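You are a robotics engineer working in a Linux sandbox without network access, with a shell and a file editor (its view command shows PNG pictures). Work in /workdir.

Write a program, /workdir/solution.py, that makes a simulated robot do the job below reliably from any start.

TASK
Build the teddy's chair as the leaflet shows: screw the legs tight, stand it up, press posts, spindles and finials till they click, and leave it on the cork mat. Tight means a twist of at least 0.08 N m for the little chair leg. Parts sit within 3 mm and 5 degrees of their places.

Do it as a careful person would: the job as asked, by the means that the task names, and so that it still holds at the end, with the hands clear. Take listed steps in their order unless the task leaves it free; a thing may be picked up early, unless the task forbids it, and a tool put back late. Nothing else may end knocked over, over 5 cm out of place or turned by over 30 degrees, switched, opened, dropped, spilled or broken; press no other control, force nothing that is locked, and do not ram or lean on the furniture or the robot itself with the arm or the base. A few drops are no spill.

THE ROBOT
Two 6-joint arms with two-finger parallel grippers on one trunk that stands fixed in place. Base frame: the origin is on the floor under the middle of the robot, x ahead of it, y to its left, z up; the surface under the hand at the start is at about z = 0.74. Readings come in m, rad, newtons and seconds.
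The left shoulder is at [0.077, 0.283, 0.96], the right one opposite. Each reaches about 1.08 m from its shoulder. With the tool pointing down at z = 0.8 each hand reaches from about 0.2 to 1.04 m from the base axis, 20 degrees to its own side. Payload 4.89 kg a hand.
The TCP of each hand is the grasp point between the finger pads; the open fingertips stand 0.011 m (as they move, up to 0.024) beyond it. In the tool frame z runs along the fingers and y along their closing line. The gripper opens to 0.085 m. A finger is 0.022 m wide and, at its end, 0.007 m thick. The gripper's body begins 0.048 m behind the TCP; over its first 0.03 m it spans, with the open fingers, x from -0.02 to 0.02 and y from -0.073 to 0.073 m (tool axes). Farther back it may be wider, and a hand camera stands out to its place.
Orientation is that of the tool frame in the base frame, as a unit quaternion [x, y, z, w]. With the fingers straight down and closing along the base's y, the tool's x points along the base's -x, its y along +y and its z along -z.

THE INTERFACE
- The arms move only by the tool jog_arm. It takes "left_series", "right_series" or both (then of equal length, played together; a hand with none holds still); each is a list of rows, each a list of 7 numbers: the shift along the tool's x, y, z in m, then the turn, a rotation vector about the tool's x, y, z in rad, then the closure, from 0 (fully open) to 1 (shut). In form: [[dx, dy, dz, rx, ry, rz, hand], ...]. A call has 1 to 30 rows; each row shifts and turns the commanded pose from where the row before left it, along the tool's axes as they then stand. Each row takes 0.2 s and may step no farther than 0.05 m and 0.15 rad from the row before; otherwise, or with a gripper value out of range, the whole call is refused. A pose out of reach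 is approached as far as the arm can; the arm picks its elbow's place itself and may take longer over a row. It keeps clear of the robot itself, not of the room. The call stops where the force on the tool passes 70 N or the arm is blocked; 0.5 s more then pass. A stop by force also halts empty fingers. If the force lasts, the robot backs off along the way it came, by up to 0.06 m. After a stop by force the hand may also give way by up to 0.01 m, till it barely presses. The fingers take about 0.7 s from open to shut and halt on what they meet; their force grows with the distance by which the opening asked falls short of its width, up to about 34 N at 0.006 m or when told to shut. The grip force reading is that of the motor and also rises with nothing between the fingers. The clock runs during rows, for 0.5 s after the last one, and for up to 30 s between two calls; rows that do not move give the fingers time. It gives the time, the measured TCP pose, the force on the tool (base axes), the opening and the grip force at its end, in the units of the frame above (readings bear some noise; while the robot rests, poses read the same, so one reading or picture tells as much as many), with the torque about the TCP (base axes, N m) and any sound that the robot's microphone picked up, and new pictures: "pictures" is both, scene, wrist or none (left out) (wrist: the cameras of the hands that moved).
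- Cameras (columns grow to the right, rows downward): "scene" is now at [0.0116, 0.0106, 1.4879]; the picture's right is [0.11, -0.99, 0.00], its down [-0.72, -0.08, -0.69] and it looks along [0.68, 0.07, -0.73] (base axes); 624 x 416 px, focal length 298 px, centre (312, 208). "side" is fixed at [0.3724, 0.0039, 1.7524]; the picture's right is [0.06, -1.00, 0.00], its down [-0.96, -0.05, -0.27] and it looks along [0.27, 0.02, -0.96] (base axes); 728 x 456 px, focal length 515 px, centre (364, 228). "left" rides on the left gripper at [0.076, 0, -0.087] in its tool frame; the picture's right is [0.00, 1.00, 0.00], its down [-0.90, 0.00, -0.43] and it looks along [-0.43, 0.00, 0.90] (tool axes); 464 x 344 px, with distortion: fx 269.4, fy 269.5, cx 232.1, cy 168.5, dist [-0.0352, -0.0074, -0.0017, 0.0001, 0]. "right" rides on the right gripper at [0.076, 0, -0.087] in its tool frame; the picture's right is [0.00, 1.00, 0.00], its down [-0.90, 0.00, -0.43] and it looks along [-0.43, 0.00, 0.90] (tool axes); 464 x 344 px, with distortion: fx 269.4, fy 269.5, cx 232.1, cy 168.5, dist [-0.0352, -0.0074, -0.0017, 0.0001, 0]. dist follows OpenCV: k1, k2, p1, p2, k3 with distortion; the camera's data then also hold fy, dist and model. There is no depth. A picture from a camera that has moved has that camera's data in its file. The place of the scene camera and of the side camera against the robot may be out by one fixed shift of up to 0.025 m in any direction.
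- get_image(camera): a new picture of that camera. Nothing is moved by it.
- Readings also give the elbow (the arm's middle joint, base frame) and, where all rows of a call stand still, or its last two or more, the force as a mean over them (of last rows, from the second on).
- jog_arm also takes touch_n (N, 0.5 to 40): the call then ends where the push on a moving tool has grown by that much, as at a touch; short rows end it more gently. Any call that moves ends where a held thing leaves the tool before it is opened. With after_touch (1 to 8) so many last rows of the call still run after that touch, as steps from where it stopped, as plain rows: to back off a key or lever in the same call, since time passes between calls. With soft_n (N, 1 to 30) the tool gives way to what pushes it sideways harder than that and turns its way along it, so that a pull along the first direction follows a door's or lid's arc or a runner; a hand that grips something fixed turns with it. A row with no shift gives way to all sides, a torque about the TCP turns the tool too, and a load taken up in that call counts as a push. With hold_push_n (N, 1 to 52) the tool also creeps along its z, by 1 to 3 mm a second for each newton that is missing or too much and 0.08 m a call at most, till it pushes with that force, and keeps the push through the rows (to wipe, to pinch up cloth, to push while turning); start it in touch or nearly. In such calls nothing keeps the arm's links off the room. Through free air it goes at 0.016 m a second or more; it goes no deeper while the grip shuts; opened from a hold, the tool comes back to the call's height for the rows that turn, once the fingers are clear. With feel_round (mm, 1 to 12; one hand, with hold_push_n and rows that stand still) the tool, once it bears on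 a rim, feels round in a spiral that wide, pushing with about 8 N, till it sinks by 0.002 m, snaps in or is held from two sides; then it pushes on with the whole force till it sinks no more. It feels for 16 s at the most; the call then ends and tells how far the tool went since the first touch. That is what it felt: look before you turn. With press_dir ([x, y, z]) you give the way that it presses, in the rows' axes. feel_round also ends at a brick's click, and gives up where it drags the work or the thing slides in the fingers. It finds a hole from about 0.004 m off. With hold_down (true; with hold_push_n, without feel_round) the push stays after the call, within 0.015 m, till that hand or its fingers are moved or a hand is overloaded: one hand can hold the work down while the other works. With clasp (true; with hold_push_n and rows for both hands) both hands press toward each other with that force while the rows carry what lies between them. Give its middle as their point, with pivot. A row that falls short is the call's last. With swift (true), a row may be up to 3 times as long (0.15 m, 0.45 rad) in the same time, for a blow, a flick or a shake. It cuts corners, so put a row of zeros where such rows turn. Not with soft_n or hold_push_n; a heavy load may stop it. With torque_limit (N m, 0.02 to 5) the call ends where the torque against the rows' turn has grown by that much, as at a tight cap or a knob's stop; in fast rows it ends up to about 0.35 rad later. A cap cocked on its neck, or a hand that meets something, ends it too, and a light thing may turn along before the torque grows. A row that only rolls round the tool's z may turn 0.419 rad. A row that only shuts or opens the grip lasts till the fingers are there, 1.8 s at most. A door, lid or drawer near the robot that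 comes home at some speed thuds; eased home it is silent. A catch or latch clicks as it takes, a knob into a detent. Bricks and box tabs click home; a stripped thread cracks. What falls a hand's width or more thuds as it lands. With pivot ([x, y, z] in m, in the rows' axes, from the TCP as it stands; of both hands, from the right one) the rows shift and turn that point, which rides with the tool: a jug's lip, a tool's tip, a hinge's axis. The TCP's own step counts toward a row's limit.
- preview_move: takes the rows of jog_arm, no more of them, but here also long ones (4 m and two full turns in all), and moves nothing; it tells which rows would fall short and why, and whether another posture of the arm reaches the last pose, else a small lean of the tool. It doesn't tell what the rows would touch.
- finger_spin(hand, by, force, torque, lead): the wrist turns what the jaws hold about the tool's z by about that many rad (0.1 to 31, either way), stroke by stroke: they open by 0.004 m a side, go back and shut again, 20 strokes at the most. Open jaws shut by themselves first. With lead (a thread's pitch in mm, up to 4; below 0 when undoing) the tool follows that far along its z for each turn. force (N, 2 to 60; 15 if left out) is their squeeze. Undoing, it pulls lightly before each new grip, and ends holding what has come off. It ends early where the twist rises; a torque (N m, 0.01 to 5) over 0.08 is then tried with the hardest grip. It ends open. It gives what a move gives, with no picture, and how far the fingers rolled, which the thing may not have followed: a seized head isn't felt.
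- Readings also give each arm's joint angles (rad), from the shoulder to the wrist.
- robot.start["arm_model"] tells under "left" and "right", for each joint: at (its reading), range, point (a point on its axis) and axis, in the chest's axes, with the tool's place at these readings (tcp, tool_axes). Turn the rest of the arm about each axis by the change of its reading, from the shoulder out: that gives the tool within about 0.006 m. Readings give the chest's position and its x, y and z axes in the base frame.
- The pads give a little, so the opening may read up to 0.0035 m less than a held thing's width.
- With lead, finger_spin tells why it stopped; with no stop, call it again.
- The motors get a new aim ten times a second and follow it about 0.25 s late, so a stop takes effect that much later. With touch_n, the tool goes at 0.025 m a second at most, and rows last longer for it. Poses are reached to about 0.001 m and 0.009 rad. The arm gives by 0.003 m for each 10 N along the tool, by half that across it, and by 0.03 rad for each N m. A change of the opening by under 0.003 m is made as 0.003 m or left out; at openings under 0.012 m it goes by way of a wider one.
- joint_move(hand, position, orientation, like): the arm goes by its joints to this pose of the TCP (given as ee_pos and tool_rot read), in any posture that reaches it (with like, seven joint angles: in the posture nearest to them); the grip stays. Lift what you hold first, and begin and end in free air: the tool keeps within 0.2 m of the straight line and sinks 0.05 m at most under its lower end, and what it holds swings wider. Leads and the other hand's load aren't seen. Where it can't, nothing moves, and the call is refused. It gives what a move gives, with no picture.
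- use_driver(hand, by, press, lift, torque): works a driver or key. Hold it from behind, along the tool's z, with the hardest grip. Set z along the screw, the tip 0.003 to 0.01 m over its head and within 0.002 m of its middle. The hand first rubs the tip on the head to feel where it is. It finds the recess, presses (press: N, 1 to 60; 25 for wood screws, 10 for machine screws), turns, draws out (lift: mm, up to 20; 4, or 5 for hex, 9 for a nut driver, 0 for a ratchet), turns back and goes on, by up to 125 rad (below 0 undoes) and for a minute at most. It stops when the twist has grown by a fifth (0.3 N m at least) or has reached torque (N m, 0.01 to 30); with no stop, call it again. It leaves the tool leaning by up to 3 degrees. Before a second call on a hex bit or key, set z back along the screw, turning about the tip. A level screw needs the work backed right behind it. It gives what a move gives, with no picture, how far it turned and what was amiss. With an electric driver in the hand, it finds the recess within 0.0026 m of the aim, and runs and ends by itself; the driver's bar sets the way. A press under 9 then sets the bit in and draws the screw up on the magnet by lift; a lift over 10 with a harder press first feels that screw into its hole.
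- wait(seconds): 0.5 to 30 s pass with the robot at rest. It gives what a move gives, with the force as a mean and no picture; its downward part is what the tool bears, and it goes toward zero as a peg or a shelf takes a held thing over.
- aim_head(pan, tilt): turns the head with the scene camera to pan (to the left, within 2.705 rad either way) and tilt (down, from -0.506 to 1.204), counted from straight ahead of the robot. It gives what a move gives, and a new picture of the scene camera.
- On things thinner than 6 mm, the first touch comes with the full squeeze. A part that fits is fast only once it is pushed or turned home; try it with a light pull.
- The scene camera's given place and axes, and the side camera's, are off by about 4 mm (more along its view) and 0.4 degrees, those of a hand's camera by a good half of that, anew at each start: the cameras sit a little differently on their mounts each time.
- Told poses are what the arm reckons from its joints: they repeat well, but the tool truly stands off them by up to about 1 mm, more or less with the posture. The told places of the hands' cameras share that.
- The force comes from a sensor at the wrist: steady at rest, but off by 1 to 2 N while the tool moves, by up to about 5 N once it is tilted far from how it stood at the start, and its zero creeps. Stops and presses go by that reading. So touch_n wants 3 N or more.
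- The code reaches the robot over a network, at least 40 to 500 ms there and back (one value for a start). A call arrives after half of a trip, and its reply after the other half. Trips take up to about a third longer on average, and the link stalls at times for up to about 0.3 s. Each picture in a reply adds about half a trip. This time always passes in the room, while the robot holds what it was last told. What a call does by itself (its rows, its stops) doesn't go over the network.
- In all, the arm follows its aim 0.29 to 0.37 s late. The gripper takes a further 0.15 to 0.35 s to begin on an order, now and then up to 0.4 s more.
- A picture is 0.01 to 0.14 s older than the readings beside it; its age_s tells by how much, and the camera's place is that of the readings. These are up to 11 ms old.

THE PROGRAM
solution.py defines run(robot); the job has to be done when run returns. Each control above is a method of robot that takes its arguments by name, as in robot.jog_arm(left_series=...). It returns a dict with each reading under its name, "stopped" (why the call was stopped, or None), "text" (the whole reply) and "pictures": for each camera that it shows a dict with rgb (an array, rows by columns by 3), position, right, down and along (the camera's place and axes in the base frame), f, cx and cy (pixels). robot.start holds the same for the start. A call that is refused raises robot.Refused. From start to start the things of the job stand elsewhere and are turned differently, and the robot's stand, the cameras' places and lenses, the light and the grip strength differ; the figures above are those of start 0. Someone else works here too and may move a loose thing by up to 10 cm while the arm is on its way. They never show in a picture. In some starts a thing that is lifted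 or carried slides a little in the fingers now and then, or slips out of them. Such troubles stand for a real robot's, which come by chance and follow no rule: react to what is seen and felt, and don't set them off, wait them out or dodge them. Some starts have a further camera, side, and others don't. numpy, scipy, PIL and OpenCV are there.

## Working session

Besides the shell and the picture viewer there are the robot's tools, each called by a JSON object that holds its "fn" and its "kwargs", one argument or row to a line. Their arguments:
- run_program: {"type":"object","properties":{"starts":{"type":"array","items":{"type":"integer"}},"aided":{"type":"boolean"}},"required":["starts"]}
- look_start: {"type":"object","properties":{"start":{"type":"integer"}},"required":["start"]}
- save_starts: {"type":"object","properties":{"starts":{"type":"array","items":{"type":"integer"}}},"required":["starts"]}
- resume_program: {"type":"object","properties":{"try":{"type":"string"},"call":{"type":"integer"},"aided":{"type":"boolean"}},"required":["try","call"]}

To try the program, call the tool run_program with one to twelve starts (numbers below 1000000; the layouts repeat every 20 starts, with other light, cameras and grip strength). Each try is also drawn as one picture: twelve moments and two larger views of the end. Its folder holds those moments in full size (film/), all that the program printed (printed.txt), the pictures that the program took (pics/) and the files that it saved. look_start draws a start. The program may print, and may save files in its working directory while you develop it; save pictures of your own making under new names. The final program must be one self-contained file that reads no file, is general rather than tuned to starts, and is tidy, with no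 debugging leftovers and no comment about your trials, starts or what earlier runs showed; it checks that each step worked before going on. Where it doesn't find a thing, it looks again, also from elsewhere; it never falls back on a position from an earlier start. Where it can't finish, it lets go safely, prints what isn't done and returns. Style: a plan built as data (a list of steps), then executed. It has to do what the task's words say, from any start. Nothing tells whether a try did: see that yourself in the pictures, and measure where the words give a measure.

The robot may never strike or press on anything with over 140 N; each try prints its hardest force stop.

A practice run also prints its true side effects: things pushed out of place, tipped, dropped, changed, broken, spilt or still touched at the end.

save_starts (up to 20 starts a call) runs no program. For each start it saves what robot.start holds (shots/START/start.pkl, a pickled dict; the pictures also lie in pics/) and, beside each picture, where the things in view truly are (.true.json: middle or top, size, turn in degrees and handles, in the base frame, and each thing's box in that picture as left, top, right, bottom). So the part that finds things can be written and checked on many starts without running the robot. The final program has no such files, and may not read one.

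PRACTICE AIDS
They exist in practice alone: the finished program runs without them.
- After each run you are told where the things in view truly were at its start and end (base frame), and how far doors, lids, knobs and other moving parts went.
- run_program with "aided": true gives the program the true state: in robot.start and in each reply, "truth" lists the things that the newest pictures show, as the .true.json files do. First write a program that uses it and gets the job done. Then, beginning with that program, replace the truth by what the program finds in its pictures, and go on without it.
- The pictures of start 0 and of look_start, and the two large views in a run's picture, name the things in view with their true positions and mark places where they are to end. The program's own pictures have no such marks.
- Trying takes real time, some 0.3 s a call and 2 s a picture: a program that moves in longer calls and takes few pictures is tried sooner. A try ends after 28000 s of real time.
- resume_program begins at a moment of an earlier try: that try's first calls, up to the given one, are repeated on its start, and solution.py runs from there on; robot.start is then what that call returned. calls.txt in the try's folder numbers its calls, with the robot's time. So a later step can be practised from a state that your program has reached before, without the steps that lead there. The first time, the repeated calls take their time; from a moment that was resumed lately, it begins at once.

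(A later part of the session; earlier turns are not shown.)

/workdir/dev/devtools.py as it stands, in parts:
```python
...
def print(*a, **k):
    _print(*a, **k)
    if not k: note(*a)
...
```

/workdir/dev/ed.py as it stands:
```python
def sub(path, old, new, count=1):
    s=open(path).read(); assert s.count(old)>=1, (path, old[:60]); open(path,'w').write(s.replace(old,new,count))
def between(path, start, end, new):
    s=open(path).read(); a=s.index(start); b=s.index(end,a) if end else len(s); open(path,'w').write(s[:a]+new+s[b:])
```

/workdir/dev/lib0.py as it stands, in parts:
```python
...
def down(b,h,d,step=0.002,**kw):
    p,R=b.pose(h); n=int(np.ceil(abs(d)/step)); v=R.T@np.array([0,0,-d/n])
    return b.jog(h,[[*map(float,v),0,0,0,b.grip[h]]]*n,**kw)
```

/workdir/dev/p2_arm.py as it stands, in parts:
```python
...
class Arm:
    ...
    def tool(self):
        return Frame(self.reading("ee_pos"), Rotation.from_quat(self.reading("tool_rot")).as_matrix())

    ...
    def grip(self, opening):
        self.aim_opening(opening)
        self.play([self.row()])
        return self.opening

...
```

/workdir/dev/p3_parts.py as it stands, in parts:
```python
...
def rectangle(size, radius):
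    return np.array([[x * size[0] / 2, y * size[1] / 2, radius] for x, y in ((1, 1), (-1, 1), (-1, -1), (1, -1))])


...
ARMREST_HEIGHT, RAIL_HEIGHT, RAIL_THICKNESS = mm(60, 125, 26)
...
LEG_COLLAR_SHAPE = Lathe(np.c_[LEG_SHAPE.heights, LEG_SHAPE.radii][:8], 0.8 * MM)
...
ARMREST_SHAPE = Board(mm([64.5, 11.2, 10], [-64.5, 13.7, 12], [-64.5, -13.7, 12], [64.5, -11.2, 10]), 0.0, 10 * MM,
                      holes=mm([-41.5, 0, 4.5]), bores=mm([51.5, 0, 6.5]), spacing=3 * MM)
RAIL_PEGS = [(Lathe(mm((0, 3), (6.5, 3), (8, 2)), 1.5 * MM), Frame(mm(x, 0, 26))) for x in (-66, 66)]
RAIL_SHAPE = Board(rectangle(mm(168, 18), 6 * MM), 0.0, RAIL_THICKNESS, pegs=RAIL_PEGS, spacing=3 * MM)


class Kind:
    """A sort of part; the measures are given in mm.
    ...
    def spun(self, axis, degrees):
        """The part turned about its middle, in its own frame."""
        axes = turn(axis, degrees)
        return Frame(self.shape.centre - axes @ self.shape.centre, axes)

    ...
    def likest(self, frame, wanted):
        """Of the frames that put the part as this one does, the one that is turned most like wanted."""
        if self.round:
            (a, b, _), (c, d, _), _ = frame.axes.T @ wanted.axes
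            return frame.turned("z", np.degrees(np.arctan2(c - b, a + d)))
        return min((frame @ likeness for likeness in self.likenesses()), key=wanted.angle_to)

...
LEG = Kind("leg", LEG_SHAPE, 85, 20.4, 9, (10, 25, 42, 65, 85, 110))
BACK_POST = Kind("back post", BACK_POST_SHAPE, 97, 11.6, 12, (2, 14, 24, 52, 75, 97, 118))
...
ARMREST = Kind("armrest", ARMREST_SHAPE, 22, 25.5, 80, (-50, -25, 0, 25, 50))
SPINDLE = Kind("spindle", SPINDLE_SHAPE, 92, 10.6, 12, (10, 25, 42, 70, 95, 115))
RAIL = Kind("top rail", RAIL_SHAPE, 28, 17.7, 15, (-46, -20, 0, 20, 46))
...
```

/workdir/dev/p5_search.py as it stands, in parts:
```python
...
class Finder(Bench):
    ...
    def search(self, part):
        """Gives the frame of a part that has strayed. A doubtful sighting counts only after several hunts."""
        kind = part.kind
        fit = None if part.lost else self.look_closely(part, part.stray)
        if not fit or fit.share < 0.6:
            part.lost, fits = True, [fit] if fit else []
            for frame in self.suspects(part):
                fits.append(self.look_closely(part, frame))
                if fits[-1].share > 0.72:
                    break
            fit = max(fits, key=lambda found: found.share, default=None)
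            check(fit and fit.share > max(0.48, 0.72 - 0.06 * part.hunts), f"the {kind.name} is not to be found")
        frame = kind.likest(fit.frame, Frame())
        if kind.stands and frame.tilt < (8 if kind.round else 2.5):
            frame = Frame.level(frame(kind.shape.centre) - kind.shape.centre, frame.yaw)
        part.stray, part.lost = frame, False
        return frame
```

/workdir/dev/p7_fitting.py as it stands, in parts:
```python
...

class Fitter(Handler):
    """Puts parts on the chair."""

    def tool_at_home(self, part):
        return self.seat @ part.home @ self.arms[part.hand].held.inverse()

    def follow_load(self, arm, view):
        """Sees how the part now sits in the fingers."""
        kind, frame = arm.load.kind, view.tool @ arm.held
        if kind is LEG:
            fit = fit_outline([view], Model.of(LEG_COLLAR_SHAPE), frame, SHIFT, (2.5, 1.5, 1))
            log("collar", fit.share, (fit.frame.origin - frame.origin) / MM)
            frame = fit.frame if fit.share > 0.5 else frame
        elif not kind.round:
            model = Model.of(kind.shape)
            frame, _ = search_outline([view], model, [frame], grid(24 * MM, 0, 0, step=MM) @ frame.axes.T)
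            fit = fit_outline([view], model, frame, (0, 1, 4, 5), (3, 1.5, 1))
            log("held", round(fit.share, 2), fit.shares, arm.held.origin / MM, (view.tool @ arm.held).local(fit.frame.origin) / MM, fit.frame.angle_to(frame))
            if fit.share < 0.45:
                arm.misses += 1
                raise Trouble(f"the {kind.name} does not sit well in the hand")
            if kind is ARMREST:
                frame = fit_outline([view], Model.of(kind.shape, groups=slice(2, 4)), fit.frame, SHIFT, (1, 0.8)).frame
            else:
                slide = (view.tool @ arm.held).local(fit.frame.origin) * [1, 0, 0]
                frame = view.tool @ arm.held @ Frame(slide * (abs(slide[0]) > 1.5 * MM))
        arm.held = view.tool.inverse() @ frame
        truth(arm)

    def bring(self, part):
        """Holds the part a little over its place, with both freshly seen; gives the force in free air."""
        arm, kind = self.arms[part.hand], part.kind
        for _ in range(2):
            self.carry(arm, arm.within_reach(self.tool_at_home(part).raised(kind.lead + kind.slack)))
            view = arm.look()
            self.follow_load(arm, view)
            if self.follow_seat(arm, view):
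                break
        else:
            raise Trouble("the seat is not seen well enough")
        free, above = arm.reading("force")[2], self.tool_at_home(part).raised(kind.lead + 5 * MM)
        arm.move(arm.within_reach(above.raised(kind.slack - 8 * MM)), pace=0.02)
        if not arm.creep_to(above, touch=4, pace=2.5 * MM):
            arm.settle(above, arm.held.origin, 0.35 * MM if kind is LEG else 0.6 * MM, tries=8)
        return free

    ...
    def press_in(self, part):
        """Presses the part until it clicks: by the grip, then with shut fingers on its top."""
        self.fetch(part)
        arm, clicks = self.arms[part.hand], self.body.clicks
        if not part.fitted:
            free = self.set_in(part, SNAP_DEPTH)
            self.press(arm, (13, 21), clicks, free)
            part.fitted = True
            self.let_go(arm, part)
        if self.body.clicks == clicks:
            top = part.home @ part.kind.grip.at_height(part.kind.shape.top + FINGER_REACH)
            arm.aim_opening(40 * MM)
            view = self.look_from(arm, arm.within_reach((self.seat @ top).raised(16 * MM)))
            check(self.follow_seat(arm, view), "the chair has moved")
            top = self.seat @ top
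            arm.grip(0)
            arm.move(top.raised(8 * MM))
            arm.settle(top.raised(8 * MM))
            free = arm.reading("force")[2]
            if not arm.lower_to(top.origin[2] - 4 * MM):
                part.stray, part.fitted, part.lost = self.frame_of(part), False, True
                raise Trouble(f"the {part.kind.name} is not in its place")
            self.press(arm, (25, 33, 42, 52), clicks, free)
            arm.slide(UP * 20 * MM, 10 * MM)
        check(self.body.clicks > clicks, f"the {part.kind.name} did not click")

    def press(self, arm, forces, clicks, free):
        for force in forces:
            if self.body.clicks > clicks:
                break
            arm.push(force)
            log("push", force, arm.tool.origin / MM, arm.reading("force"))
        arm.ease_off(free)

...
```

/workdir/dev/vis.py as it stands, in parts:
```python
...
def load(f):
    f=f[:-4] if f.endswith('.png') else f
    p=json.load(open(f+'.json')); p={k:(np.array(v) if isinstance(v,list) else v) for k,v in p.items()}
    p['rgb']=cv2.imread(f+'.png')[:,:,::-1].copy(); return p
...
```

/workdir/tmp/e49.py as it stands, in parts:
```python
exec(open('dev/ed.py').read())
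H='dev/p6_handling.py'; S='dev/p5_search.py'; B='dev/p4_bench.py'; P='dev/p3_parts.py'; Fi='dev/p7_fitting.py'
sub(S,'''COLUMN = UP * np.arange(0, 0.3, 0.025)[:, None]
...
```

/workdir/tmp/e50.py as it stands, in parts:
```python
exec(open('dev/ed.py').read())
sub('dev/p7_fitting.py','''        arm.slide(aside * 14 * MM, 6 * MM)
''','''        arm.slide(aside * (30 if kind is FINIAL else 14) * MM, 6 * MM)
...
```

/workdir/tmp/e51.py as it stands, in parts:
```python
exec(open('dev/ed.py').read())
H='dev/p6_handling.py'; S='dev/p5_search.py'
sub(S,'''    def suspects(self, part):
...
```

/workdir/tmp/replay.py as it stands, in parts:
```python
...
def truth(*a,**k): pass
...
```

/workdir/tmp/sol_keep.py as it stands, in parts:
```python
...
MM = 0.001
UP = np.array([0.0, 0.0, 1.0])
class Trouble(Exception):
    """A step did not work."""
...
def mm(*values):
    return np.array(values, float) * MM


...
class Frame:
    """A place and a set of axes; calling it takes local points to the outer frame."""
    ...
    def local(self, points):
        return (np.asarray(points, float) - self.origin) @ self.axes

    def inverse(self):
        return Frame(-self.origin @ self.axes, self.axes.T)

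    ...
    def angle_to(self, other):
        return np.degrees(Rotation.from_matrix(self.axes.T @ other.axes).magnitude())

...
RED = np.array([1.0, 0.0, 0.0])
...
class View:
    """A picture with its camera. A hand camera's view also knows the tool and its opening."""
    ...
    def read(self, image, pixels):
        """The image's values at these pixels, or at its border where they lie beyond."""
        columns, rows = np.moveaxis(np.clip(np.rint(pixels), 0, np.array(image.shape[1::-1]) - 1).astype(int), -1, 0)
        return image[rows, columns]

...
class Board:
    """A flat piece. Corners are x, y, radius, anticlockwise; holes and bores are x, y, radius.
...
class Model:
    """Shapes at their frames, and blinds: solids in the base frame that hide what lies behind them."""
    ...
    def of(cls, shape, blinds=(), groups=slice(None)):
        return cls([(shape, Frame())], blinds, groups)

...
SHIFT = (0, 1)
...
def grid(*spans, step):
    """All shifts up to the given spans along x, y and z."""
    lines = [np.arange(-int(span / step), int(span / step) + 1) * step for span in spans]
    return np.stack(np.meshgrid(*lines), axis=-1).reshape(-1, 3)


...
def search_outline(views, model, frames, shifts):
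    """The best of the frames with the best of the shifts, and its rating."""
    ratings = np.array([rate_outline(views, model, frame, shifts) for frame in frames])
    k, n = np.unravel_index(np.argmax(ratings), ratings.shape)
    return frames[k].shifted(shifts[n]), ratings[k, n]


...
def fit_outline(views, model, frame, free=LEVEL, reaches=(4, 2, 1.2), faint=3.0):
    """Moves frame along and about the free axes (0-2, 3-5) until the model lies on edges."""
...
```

```bash
cd /workdir && cat > tmp/ed56.py <<'EOF'
exec(open('dev/ed.py').read())
sub('dev/p3_parts.py', '''RAIL_SHAPE = Board(rectangle(mm(168, 18), 6 * MM), 0.0, RAIL_THICKNESS, pegs=RAIL_PEGS, spacing=3 * MM)
''', '''RAIL_SHAPE = Board(rectangle(mm(168, 18), 6 * MM), 0.0, RAIL_THICKNESS, pegs=RAIL_PEGS, spacing=3 * MM)
PEG_TIP_SHAPE = Board(rectangle(mm(3.8, 3.8), 1.85 * MM), -0.01 * MM, 0.0, key=RED, spacing=0.4 * MM)
HELD_RAIL_MODEL = Model([(RAIL_SHAPE, Frame()), (PEG_TIP_SHAPE, Frame(mm(66, 0, 34)))])
''')
between('dev/p7_fitting.py', '    def follow_load(self, arm, view):', '    def bring(self, part):', '''    def follow_load(self, arm, view):
        """Sees how the part now sits in the fingers."""
        find = {LEG: find_held_leg, ARMREST: find_held_armrest, RAIL: find_held_rail}.get(arm.load.kind)
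        frame = view.tool @ arm.held
        frame = find(view, frame) if find else frame
        if frame is None:
            arm.misses += 1
            raise Trouble(f"the {arm.load.kind.name} does not sit well in the hand")
        arm.held = view.tool.inverse() @ frame
        truth(arm)

''')
sub('dev/p7_fitting.py', '''class Fitter(Handler):''', '''def find_held_leg(view, frame):
    """The frame of a leg in the fingers, by the collar over its thread."""
    fit = fit_outline([view], Model.of(LEG_COLLAR_SHAPE), frame, SHIFT, (2.5, 1.5, 1))
    log("collar", fit.share, (fit.frame.origin - frame.origin) / MM)
    return fit.frame if fit.share > 0.5 else frame


def find_held_armrest(view, frame):
    """The frame of an armrest in the fingers, by its outline and then its bore; None if it is not seen so."""
    model = Model.of(ARMREST_SHAPE)
    start, _ = search_outline([view], model, [frame], grid(24 * MM, 0, 0, step=MM) @ frame.axes.T)
    fit = fit_outline([view], model, start, (0, 1, 4, 5), (3, 1.5, 1))
    log("held", round(fit.share, 2), fit.shares, frame.local(fit.frame.origin) / MM, fit.frame.angle_to(frame))
    if fit.share < 0.45:
        return None
    return fit_outline([view], Model.of(ARMREST_SHAPE, groups=slice(2, 4)), fit.frame, SHIFT, (1, 0.8)).frame


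def find_held_rail(view, frame):
    """The same for the top rail; the tip of its near peg tells a slide along from a slide down."""
    shifts = grid(28 * MM, 0, 12 * MM, step=0.8 * MM) - UP * 8 * MM
    start, _ = search_outline([view], HELD_RAIL_MODEL, [frame], shifts @ frame.axes.T)
    fit = fit_outline([view], HELD_RAIL_MODEL, start, (0, 1, 2, 4, 5), (2, 1.5, 1, 0.8))
    log("held", round(fit.share, 2), fit.shares, frame.local(fit.frame.origin) / MM, fit.frame.angle_to(frame))
    return fit.frame if fit.shares[0] > 0.62 and fit.shares[-1] > 0.4 else None


class Fitter(Handler):''')
sub('dev/p7_fitting.py', '''            self.press(arm, (13, 21), clicks, free)
''', '''            self.press(arm, (13, 21, 28, 35, 42) if part.kind in (BACK_POST, SPINDLE) else (13, 21), clicks, free)
''')
sub('dev/p5_search.py', '''        frame = kind.likest(fit.frame, Frame())
''', '''        frame = kind.likest(fit.frame, Frame())
        if kind is RAIL and frame.tilt > 150:  # it cannot stand on its pegs
            frame = frame @ kind.spun("x", 180)
''')
EOF
python3 tmp/ed56.py && cat dev/off.py | head -40 && cat > tmp/x6.py <<'EOF'
exec(open('/workdir/dev/off.py').read())
C=[c for c in pickle.load(open('/workdir/tmp/heldviews.pkl','rb')) if c['part']==13]
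def view(c): return View(c['picture'],Frame(*c['tool']),Frame(*c['mount']),c['opening'])
out=[]
def log(*a): out[:]=a
for c in C:
    v=view(c); f0=v.tool@Frame(*c['held'])
    f1=RAIL.likest(f0,v.tool@RAIL.grip.inverse())
    t=time.time()
    f=find_held_rail(v,f1)
    print(c['run'],c['n'],'flip' if f1.angle_to(f0)>90 else '',out[2],out[3],None if f is None else np.degrees(Rotation.from_matrix(f1.axes.T@f.axes).as_rotvec())[1:],c['true'][16:60],round(time.time()-t,2))
EOF
python3 tmp/x6.py
```

```text
# offline helpers
import os,sys,glob,pickle,time
sys.path.insert(0,'/workdir/dev')
exec(''.join(open(f).read() for f in sorted(glob.glob('/workdir/dev/p[1-3]*.py'))))
from vis import sheet, load, load0
np.set_printoptions(precision=2, suppress=True, linewidth=220)
def log(*a): print(*a)
Frame.__repr__ = lambda self: f"{np.round(self.origin / MM, 1)} mm, yaw {self.yaw:.2f}, tilt {self.tilt:.2f}"
MOUNT0={'left':Frame(CAMERA_PLACE+mm(-0.08,-0.63,0.09),CAMERA_AXES@Rotation.from_rotvec(np.radians([.22,.11,.24])).as_matrix()),
        'right':Frame(CAMERA_PLACE+mm(.32,-.57,-1.5),CAMERA_AXES@Rotation.from_rotvec(np.radians([.14,.26,-.02])).as_matrix())}
def V(run,n,mount0=False):
    d=pickle.load(open(glob.glob(f'/workdir/runs/{run}/v{int(n):04d}.pkl')[0],'rb'))
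    v=View(d['picture'],Frame(*d['tool']),MOUNT0[d['side']] if mount0 else Frame(*d['mount']),d['opening']); v.side=d['side']; v.n=n
    return v
def V0(f):
    p=load0('/workdir/runs/'+f); return View(p)
def draw(view,items,sc=3,box=None,flip=None):
    im=cv2.resize(np.clip(view.rgb[...,::-1],0,255).astype(np.uint8),None,fx=sc,fy=sc,interpolation=cv2.INTER_CUBIC)
    allp=[]
    for model,frame,*col in items:
        for e in model.outline(frame,view.camera.origin):
            P=frame(e.points); px=(view.project(P)+0.5)*sc-0.5; allp.append(px)
            for q,s in zip(px,view.shows(P)):
                cv2.circle(im,(int(q[0]*16),int(q[1]*16)),14,(col[0] if col else (0,255,0)) if s else (0,0,255),-1,cv2.LINE_AA,4)
    if box=='auto':
        a=np.concatenate(allp); lo=np.maximum(a.min(0)-40,0).astype(int); hi=(a.max(0)+40).astype(int); im=im[lo[1]:hi[1],lo[0]:hi[0]]
    if flip or (flip is None and view.tool is not None): im=im[::-1,::-1]
    return np.ascontiguousarray(im)

def ortho(v,f,xr,yr,res=0.3,z=0):
    x,y=np.meshgrid(np.arange(*xr,res),np.arange(yr[1],yr[0],-res)); P=f(np.stack([x,y,0*x+z],-1)*MM)
    im=np.clip(v.colours(P)[...,::-1],0,255).astype(np.uint8).copy(); ov=im.copy()
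    for g in range(int(np.ceil(xr[0]/10))*10,xr[1],10): u=int((g-xr[0])/res); cv2.line(ov,(u,0),(u,im.shape[0]),(255,255,0)); cv2.putText(im,str(g),(u-8,10),0,.3,(255,255,255))
    for g in range(int(np.ceil(yr[0]/10))*10,yr[1],10): u=int((yr[1]-g)/res); cv2.line(ov,(0,u),(im.shape[1],u),(255,255,0)); cv2.putText(im,str(g),(0,u+3),0,.3,(255,255,255))
    return cv2.addWeighted(im,.85,ov,.15,0)

def M(shape,*blinds): return Model([(shape,Frame())],blinds)
def at(h): return Frame([h[0],h[1],0])
def D(run,n): return pickle.load(open(glob.glob(f'/workdir/runs/{run}/v{int(n):04d}.pkl')[0],'rb'))
def F(x): return Frame(x[1],x[2])Traceback (most recent call last):
  File "/workdir/tmp/x6.py", line 10, in <module>
    f=find_held_rail(v,f1)
      ^^^^^^^^^^^^^^
NameError: name 'find_held_rail' is not defined
```

```bash
cd /workdir && sed -i "1a s=open('/workdir/dev/p7_fitting.py').read(); exec(s[s.index('def find_held_leg'):s.index('class Fitter')])" tmp/x6.py && python3 tmp/x6.py
```

```text
023_start21 632  [0.89 0.77 0.57 1.  ] [-0.34  0.04 -0.2 ] [0.04 0.11] ([-0.37, -0.39,  0.2 ]), 0)] seat [(array([  0.09
023_start22 651  [0.86 0.69 0.43 1.  ] [-0.73 -0.18 -0.4 ] [ 0.14 -0.02] ([-0.77,  0.05,  0.1 ]), 0)] seat [(array([  0.08
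023_start23 819  [0.75 0.44 0.29 0.  ] [-9.1  -0.21 -9.33] None ([-4.68,  0.14,  8.9 ]), 0)] seat [(array([  0.08
023_start23 1173  [0.79 0.72 0.15 1.  ] [-0.21  0.01 -0.34] [-0.15 -0.  ] ([ 0.76, -0.27, -0.06]), 1)] seat [(array([  0.08
023_start25 792  [0.91 0.66 0.3  1.  ] [-0.66  0.01 -0.19] [0.17 0.05] ([ 1.91,  0.6 , -0.  ]), 0)] seat [(array([- 0.08
023_start25 803  [0.9  0.93 0.38 1.  ] [ 2.23 -0.02 -0.17] [-3.24  0.01] ([-1.79, -0.09,  0.4 ]), 3)] seat [(array([- 0.08
023_start27 2171  [0.88 0.69 0.54 1.  ] [-0.25 -0.31 -0.71] [ 0.04 -0.16] ([0.13, 0.55, 0.1 ]), 0)] seat [(array([ 0.1 0.09
023_start28 671  [0.88 0.85 0.46 1.  ] [-0.58  0.   -0.24] [0.25 0.03] ([-0.31,  0.58,  0.5 ]), 0)] seat [(array([  0.08
023_start32 736  [0.93 0.75 0.21 1.  ] [-0.22 -0.04 -0.23] [-0.13 -0.06] ([ 0.29, -0.04, -0.01]), 0)] seat [(array([- 0.08
026_start33 518  [0.76 0.85 0.18 1.  ] [-0.66 -0.15 -0.21] [ 0.07 -0.1 ]  0.08
026_start34 439  [0.87 0.63 0.57 1.  ] [-0.74 -0.19 -0.24] [ 0.13 -0.08]  0.08
026_start35 683  [0.9  0.88 0.5  0.86] [-0.46  0.04 -4.27] [-0.34 -0.18]  0.08
026_start35 693  [0.86 0.88 0.5  1.  ] [-0.52  0.02 -4.17] [ 0.03 -0.04]  0.08
026_start35 738  [0.91 0.63 0.57 1.  ] [0.15 0.06 0.17] [ 0.2  -0.17]  0.08
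026_start36 470  [0.78 0.87 0.21 1.  ] [ 0.15  0.22 -0.31] [0.23 0.35]  0.08
026_start37 468  [0.84 0.   0.2  1.  ] [-0.55  0.07 -0.17] [-0.07  0.03]  0.08
026_start38 463  [0.87 0.63 0.5  1.  ] [-0.29  0.1  -0.12] [0.12 0.18]  0.08
026_start39 489  [0.88 0.63 0.46 0.89] [ 0.05 -0.15 -0.55] [0.19 0.04]  0.08
026_start40 499  [0.84 0.54 0.43 1.  ] [-0.27  0.06  0.  ] [-0.06  0.01]  0.07
026_start41 509  [0.87 0.67 0.5  0.75] [-0.08  0.1  -2.23] [-0.07  0.04]  0.08
026_start42 463  [0.86 0.92 0.46 0.97] [-0.06  0.11 -0.33] [-0.29  0.01]  0.08
026_start43 448  [0.81 0.65 0.44 1.  ] [-0.56 -0.04 -0.53] [-0.43 -0.04]  0.07
026_start44 600  [0.84 0.92 0.41 1.  ] [-0.95 -0.11 -0.72] [-0.11  0.05]  0.07
048_start33 742  [0.87 0.85 0.   1.  ] [-0.02 -0.04 -0.26] [ 0.55 -0.1 ] ([-0.53, -0.02,  0.13]), 1)] seat [(array([  0.07
048_start45 612  [0.89 0.75 0.23 1.  ] [-0.8  -0.07 -0.45] [-0.09 -0.14] ([-0.66, -0.39,  0.01]), 0)] seat [(array([  0.07
048_start51 900  [0.85 0.66 0.62 0.75] [-0.44  0.1  -0.13] [-0.24 -0.31] ([-0.99, -0.18,  0.  ]), 0)] seat [(array([  0.07
048_start54 878  [1.   0.72 0.35 1.  ] [-0.03 -0.02 -0.34] [0.11 0.16] ([ 0.66, -0.19, -0.21]), 0)] seat [(array([  0.07
048_start56 559  [0.83 0.69 0.38 1.  ] [-0.31  0.11 -0.6 ] [0.26 0.15] ([-0.54,  0.19,  0.3 ]), 0)] seat [(array([  0.08
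051_start52 1028  [0.25 0.43 0.26 0.19] [-10.96  -0.06 -16.37] None  0.08
051_start52 1176  [0.87 0.77 0.5  1.  ] [-0.06  0.13  0.29] [0.22 0.09] ([ 2.19,  0.22, -0.59]), 0)] seat [(array([- 0.08
051_start52 1188  [0.94 0.85 0.6  1.  ] [ 1.74  0.11 -1.15] [0.16 0.13] ([-0.83,  0.19,  0.5 ]), 0)] seat [(array([- 0.08
052_start48 778  [0.71 0.65 0.71 0.78] [-0.47 -0.14 -0.31] [0.25 0.27] ([-1.04, -0.05, -0.42]), 1)] seat [(array([- 0.08
028_start45 697_right  [0.89 0.77 0.14 1.  ] [-0.43  0.24 -1.58] [ 0.21 -0.26]  0.08
028_start46 527_right  [0.79 1.   0.31 1.  ] [ 0.   -0.13 -1.09] [-0.1  0.2]  0.08
028_start47 524_right  [0.88 0.83 0.21 1.  ] [-0.13 -0.03 -0.82] [ 0.05 -0.14]  0.08
028_start48 583_right  [0.82 0.5  0.57 0.75] [ 0.35  0.08 -0.81] [-0.01 -0.07]  0.08
028_start49 519_right  [0.85 0.63 0.36 1.  ] [-0.64 -0.09 -1.02] [ 0.28 -0.09]  0.08
028_start50 531_right  [0.84 0.73 0.46 1.  ] [-0.82  0.18 -0.68] [0.05 0.08]  0.08
028_start51 619_right  [0.9  0.6  0.62 0.67] [-0.42  0.09 -5.96] [-0.2 -0.2]  0.08
028_start51 630_right  [0.89 0.6  0.67 0.69] [-0.48  0.08 -6.03] [-0.04 -0.19]  0.08
028_start52 735_right  [0.86 1.   0.5  1.  ] [-0.62  0.23 -1.25] [-0.62 -0.18]  0.08
028_start53 536_right  [0.89 0.63 0.23 1.  ] [-0.12 -0.06 -1.31] [0.27 0.15]  0.08
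028_start54 507_right  [0.91 0.9  0.35 1.  ] [ 0.67 -0.   -1.13] [ 0.09 -0.02]  0.08
028_start55 532_right  [0.86 1.   0.38 1.  ] [-0.73 -0.19 -1.02] [-0.01  0.09]  0.08
028_start56 529_right  [0.8  0.77 0.36 1.  ] [ 0.07 -0.   -1.8 ] [0.05 0.3 ]  0.08
053_start57 534_right  [0.84 0.83 0.   1.  ] [-0.56  0.12 -0.62] [-0.14  0.2 ]  0.08
053_start58 803_right  [0.89 0.66 0.27 1.  ] [-0.7   0.14 -1.11] [0.08 0.02]  0.08
053_start59 518_right  [0.88 0.86 0.46 1.  ] [ 0.63 -0.03 -1.73] [-0.17 -0.03]  0.09
053_start60 688_right  [0.85 0.83 0.17 1.  ] [-0.57 -0.03 -1.22] [-0.32 -0.  ]  0.08
053_start61 547_right  [0.87 0.85 0.36 1.  ] [-0.17  0.11 -1.26] [ 0.18 -0.09]  0.08
053_start62 506_right  [0.82 0.72 0.43 1.  ] [ 1.22  0.04 -1.08] [ 0.18 -0.18]  0.08
053_start63 539_right  [0.9  0.85 0.31 1.  ] [-0.13 -0.01 -4.38] [-0.06  0.17]  0.08
053_start63 551_right  [0.88 0.85 0.38 1.  ] [-0.15 -0.02 -4.43] [-0.    0.17]  0.08
053_start64 519_right  [0.85 0.81 0.42 1.  ] [ 0.29  0.08 -3.96] [0.36 0.01]  0.07
053_start64 530_right  [0.85 0.88 0.46 1.  ] [ 0.39  0.08 -3.76] [-0.11 -0.01]  0.07
053_start64 703_right  [0.87 0.83 0.36 1.  ] [ 0.45  0.04 -0.34] [0.03 0.08]  0.08
053_start65 519_right  [0.87 0.69 0.43 1.  ] [-0.87  0.16 -1.33] [0.16 0.01]  0.08
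053_start66 624_right  [0.87 0.73 0.21 1.  ] [0.51 0.09 0.19] [0.04 0.07]  0.08
053_start67 526_right  [0.8  0.57 0.38 1.  ] [ 0.05  0.06 -0.83] [ 0.12 -0.07]  0.08
053_start68 556_right  [0.88 0.63 0.56 1.  ] [-0.03 -0.07 -1.43] [-0.03  0.03]  0.08
```

```bash
cd /workdir && python3 dev/final.py && python3 dev/lint.py solution.py; diff tmp/clean_053.py solution.py; md5sum solution.py; cp solution.py tmp/clean_056.py
```

```text
attributes never read set()
/workdir/solution.py 2498 lines
unknown attributes set()
871a872,873
> PEG_TIP_SHAPE = Board(rectangle(mm(3.8, 3.8), 1.85 * MM), -0.01 * MM, 0.0, key=RED, spacing=0.4 * MM)
> HELD_RAIL_MODEL = Model([(RAIL_SHAPE, Frame()), (PEG_TIP_SHAPE, Frame(mm(66, 0, 34)))])
1540a1543,1544
>         if kind is RAIL and frame.tilt > 150:  # it cannot stand on its pegs
>             frame = frame @ kind.spun("x", 180)
2094a2099,2122
> def find_held_leg(view, frame):
>     """The frame of a leg in the fingers, by the collar over its thread."""
>     fit = fit_outline([view], Model.of(LEG_COLLAR_SHAPE), frame, SHIFT, (2.5, 1.5, 1))
>     return fit.frame if fit.share > 0.5 else frame
> 
> 
> def find_held_armrest(view, frame):
>     """The frame of an armrest in the fingers, by its outline and then its bore; None if it is not seen so."""
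>     model = Model.of(ARMREST_SHAPE)
>     start, _ = search_outline([view], model, [frame], grid(24 * MM, 0, 0, step=MM) @ frame.axes.T)
>     fit = fit_outline([view], model, start, (0, 1, 4, 5), (3, 1.5, 1))
>     if fit.share < 0.45:
>         return None
>     return fit_outline([view], Model.of(ARMREST_SHAPE, groups=slice(2, 4)), fit.frame, SHIFT, (1, 0.8)).frame
> 
> 
> def find_held_rail(view, frame):
>     """The same for the top rail; the tip of its near peg tells a slide along from a slide down."""
>     shifts = grid(28 * MM, 0, 12 * MM, step=0.8 * MM) - UP * 8 * MM
>     start, _ = search_outline([view], HELD_RAIL_MODEL, [frame], shifts @ frame.axes.T)
>     fit = fit_outline([view], HELD_RAIL_MODEL, start, (0, 1, 2, 4, 5), (2, 1.5, 1, 0.8))
>     return fit.frame if fit.shares[0] > 0.62 and fit.shares[-1] > 0.4 else None
> 
> 
2103,2118c2131,2136
<         kind, frame = arm.load.kind, view.tool @ arm.held
<         if kind is LEG:
<             fit = fit_outline([view], Model.of(LEG_COLLAR_SHAPE), frame, SHIFT, (2.5, 1.5, 1))
<             frame = fit.frame if fit.share > 0.5 else frame
<         elif not kind.round:
<             model = Model.of(kind.shape)
<             frame, _ = search_outline([view], model, [frame], grid(24 * MM, 0, 0, step=MM) @ frame.axes.T)
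<             fit = fit_outline([view], model, frame, (0, 1, 4, 5), (3, 1.5, 1))
<             if fit.share < 0.45:
<                 arm.misses += 1
<                 raise Trouble(f"the {kind.name} does not sit well in the hand")
<             if kind is ARMREST:
<                 frame = fit_outline([view], Model.of(kind.shape, groups=slice(2, 4)), fit.frame, SHIFT, (1, 0.8)).frame
<             else:
<                 slide = (view.tool @ arm.held).local(fit.frame.origin) * [1, 0, 0]
<                 frame = view.tool @ arm.held @ Frame(slide * (abs(slide[0]) > 1.5 * MM))
---
>         find = {LEG: find_held_leg, ARMREST: find_held_armrest, RAIL: find_held_rail}.get(arm.load.kind)
>         frame = view.tool @ arm.held
>         frame = find(view, frame) if find else frame
>         if frame is None:
>             arm.misses += 1
>             raise Trouble(f"the {arm.load.kind.name} does not sit well in the hand")
2219c2237
<             self.press(arm, (13, 21), clicks, free)
---
>             self.press(arm, (13, 21, 28, 35, 42) if part.kind in (BACK_POST, SPINDLE) else (13, 21), clicks, free)
9a30c89530e0b261cbbe66c3447b08e2  solution.py
```

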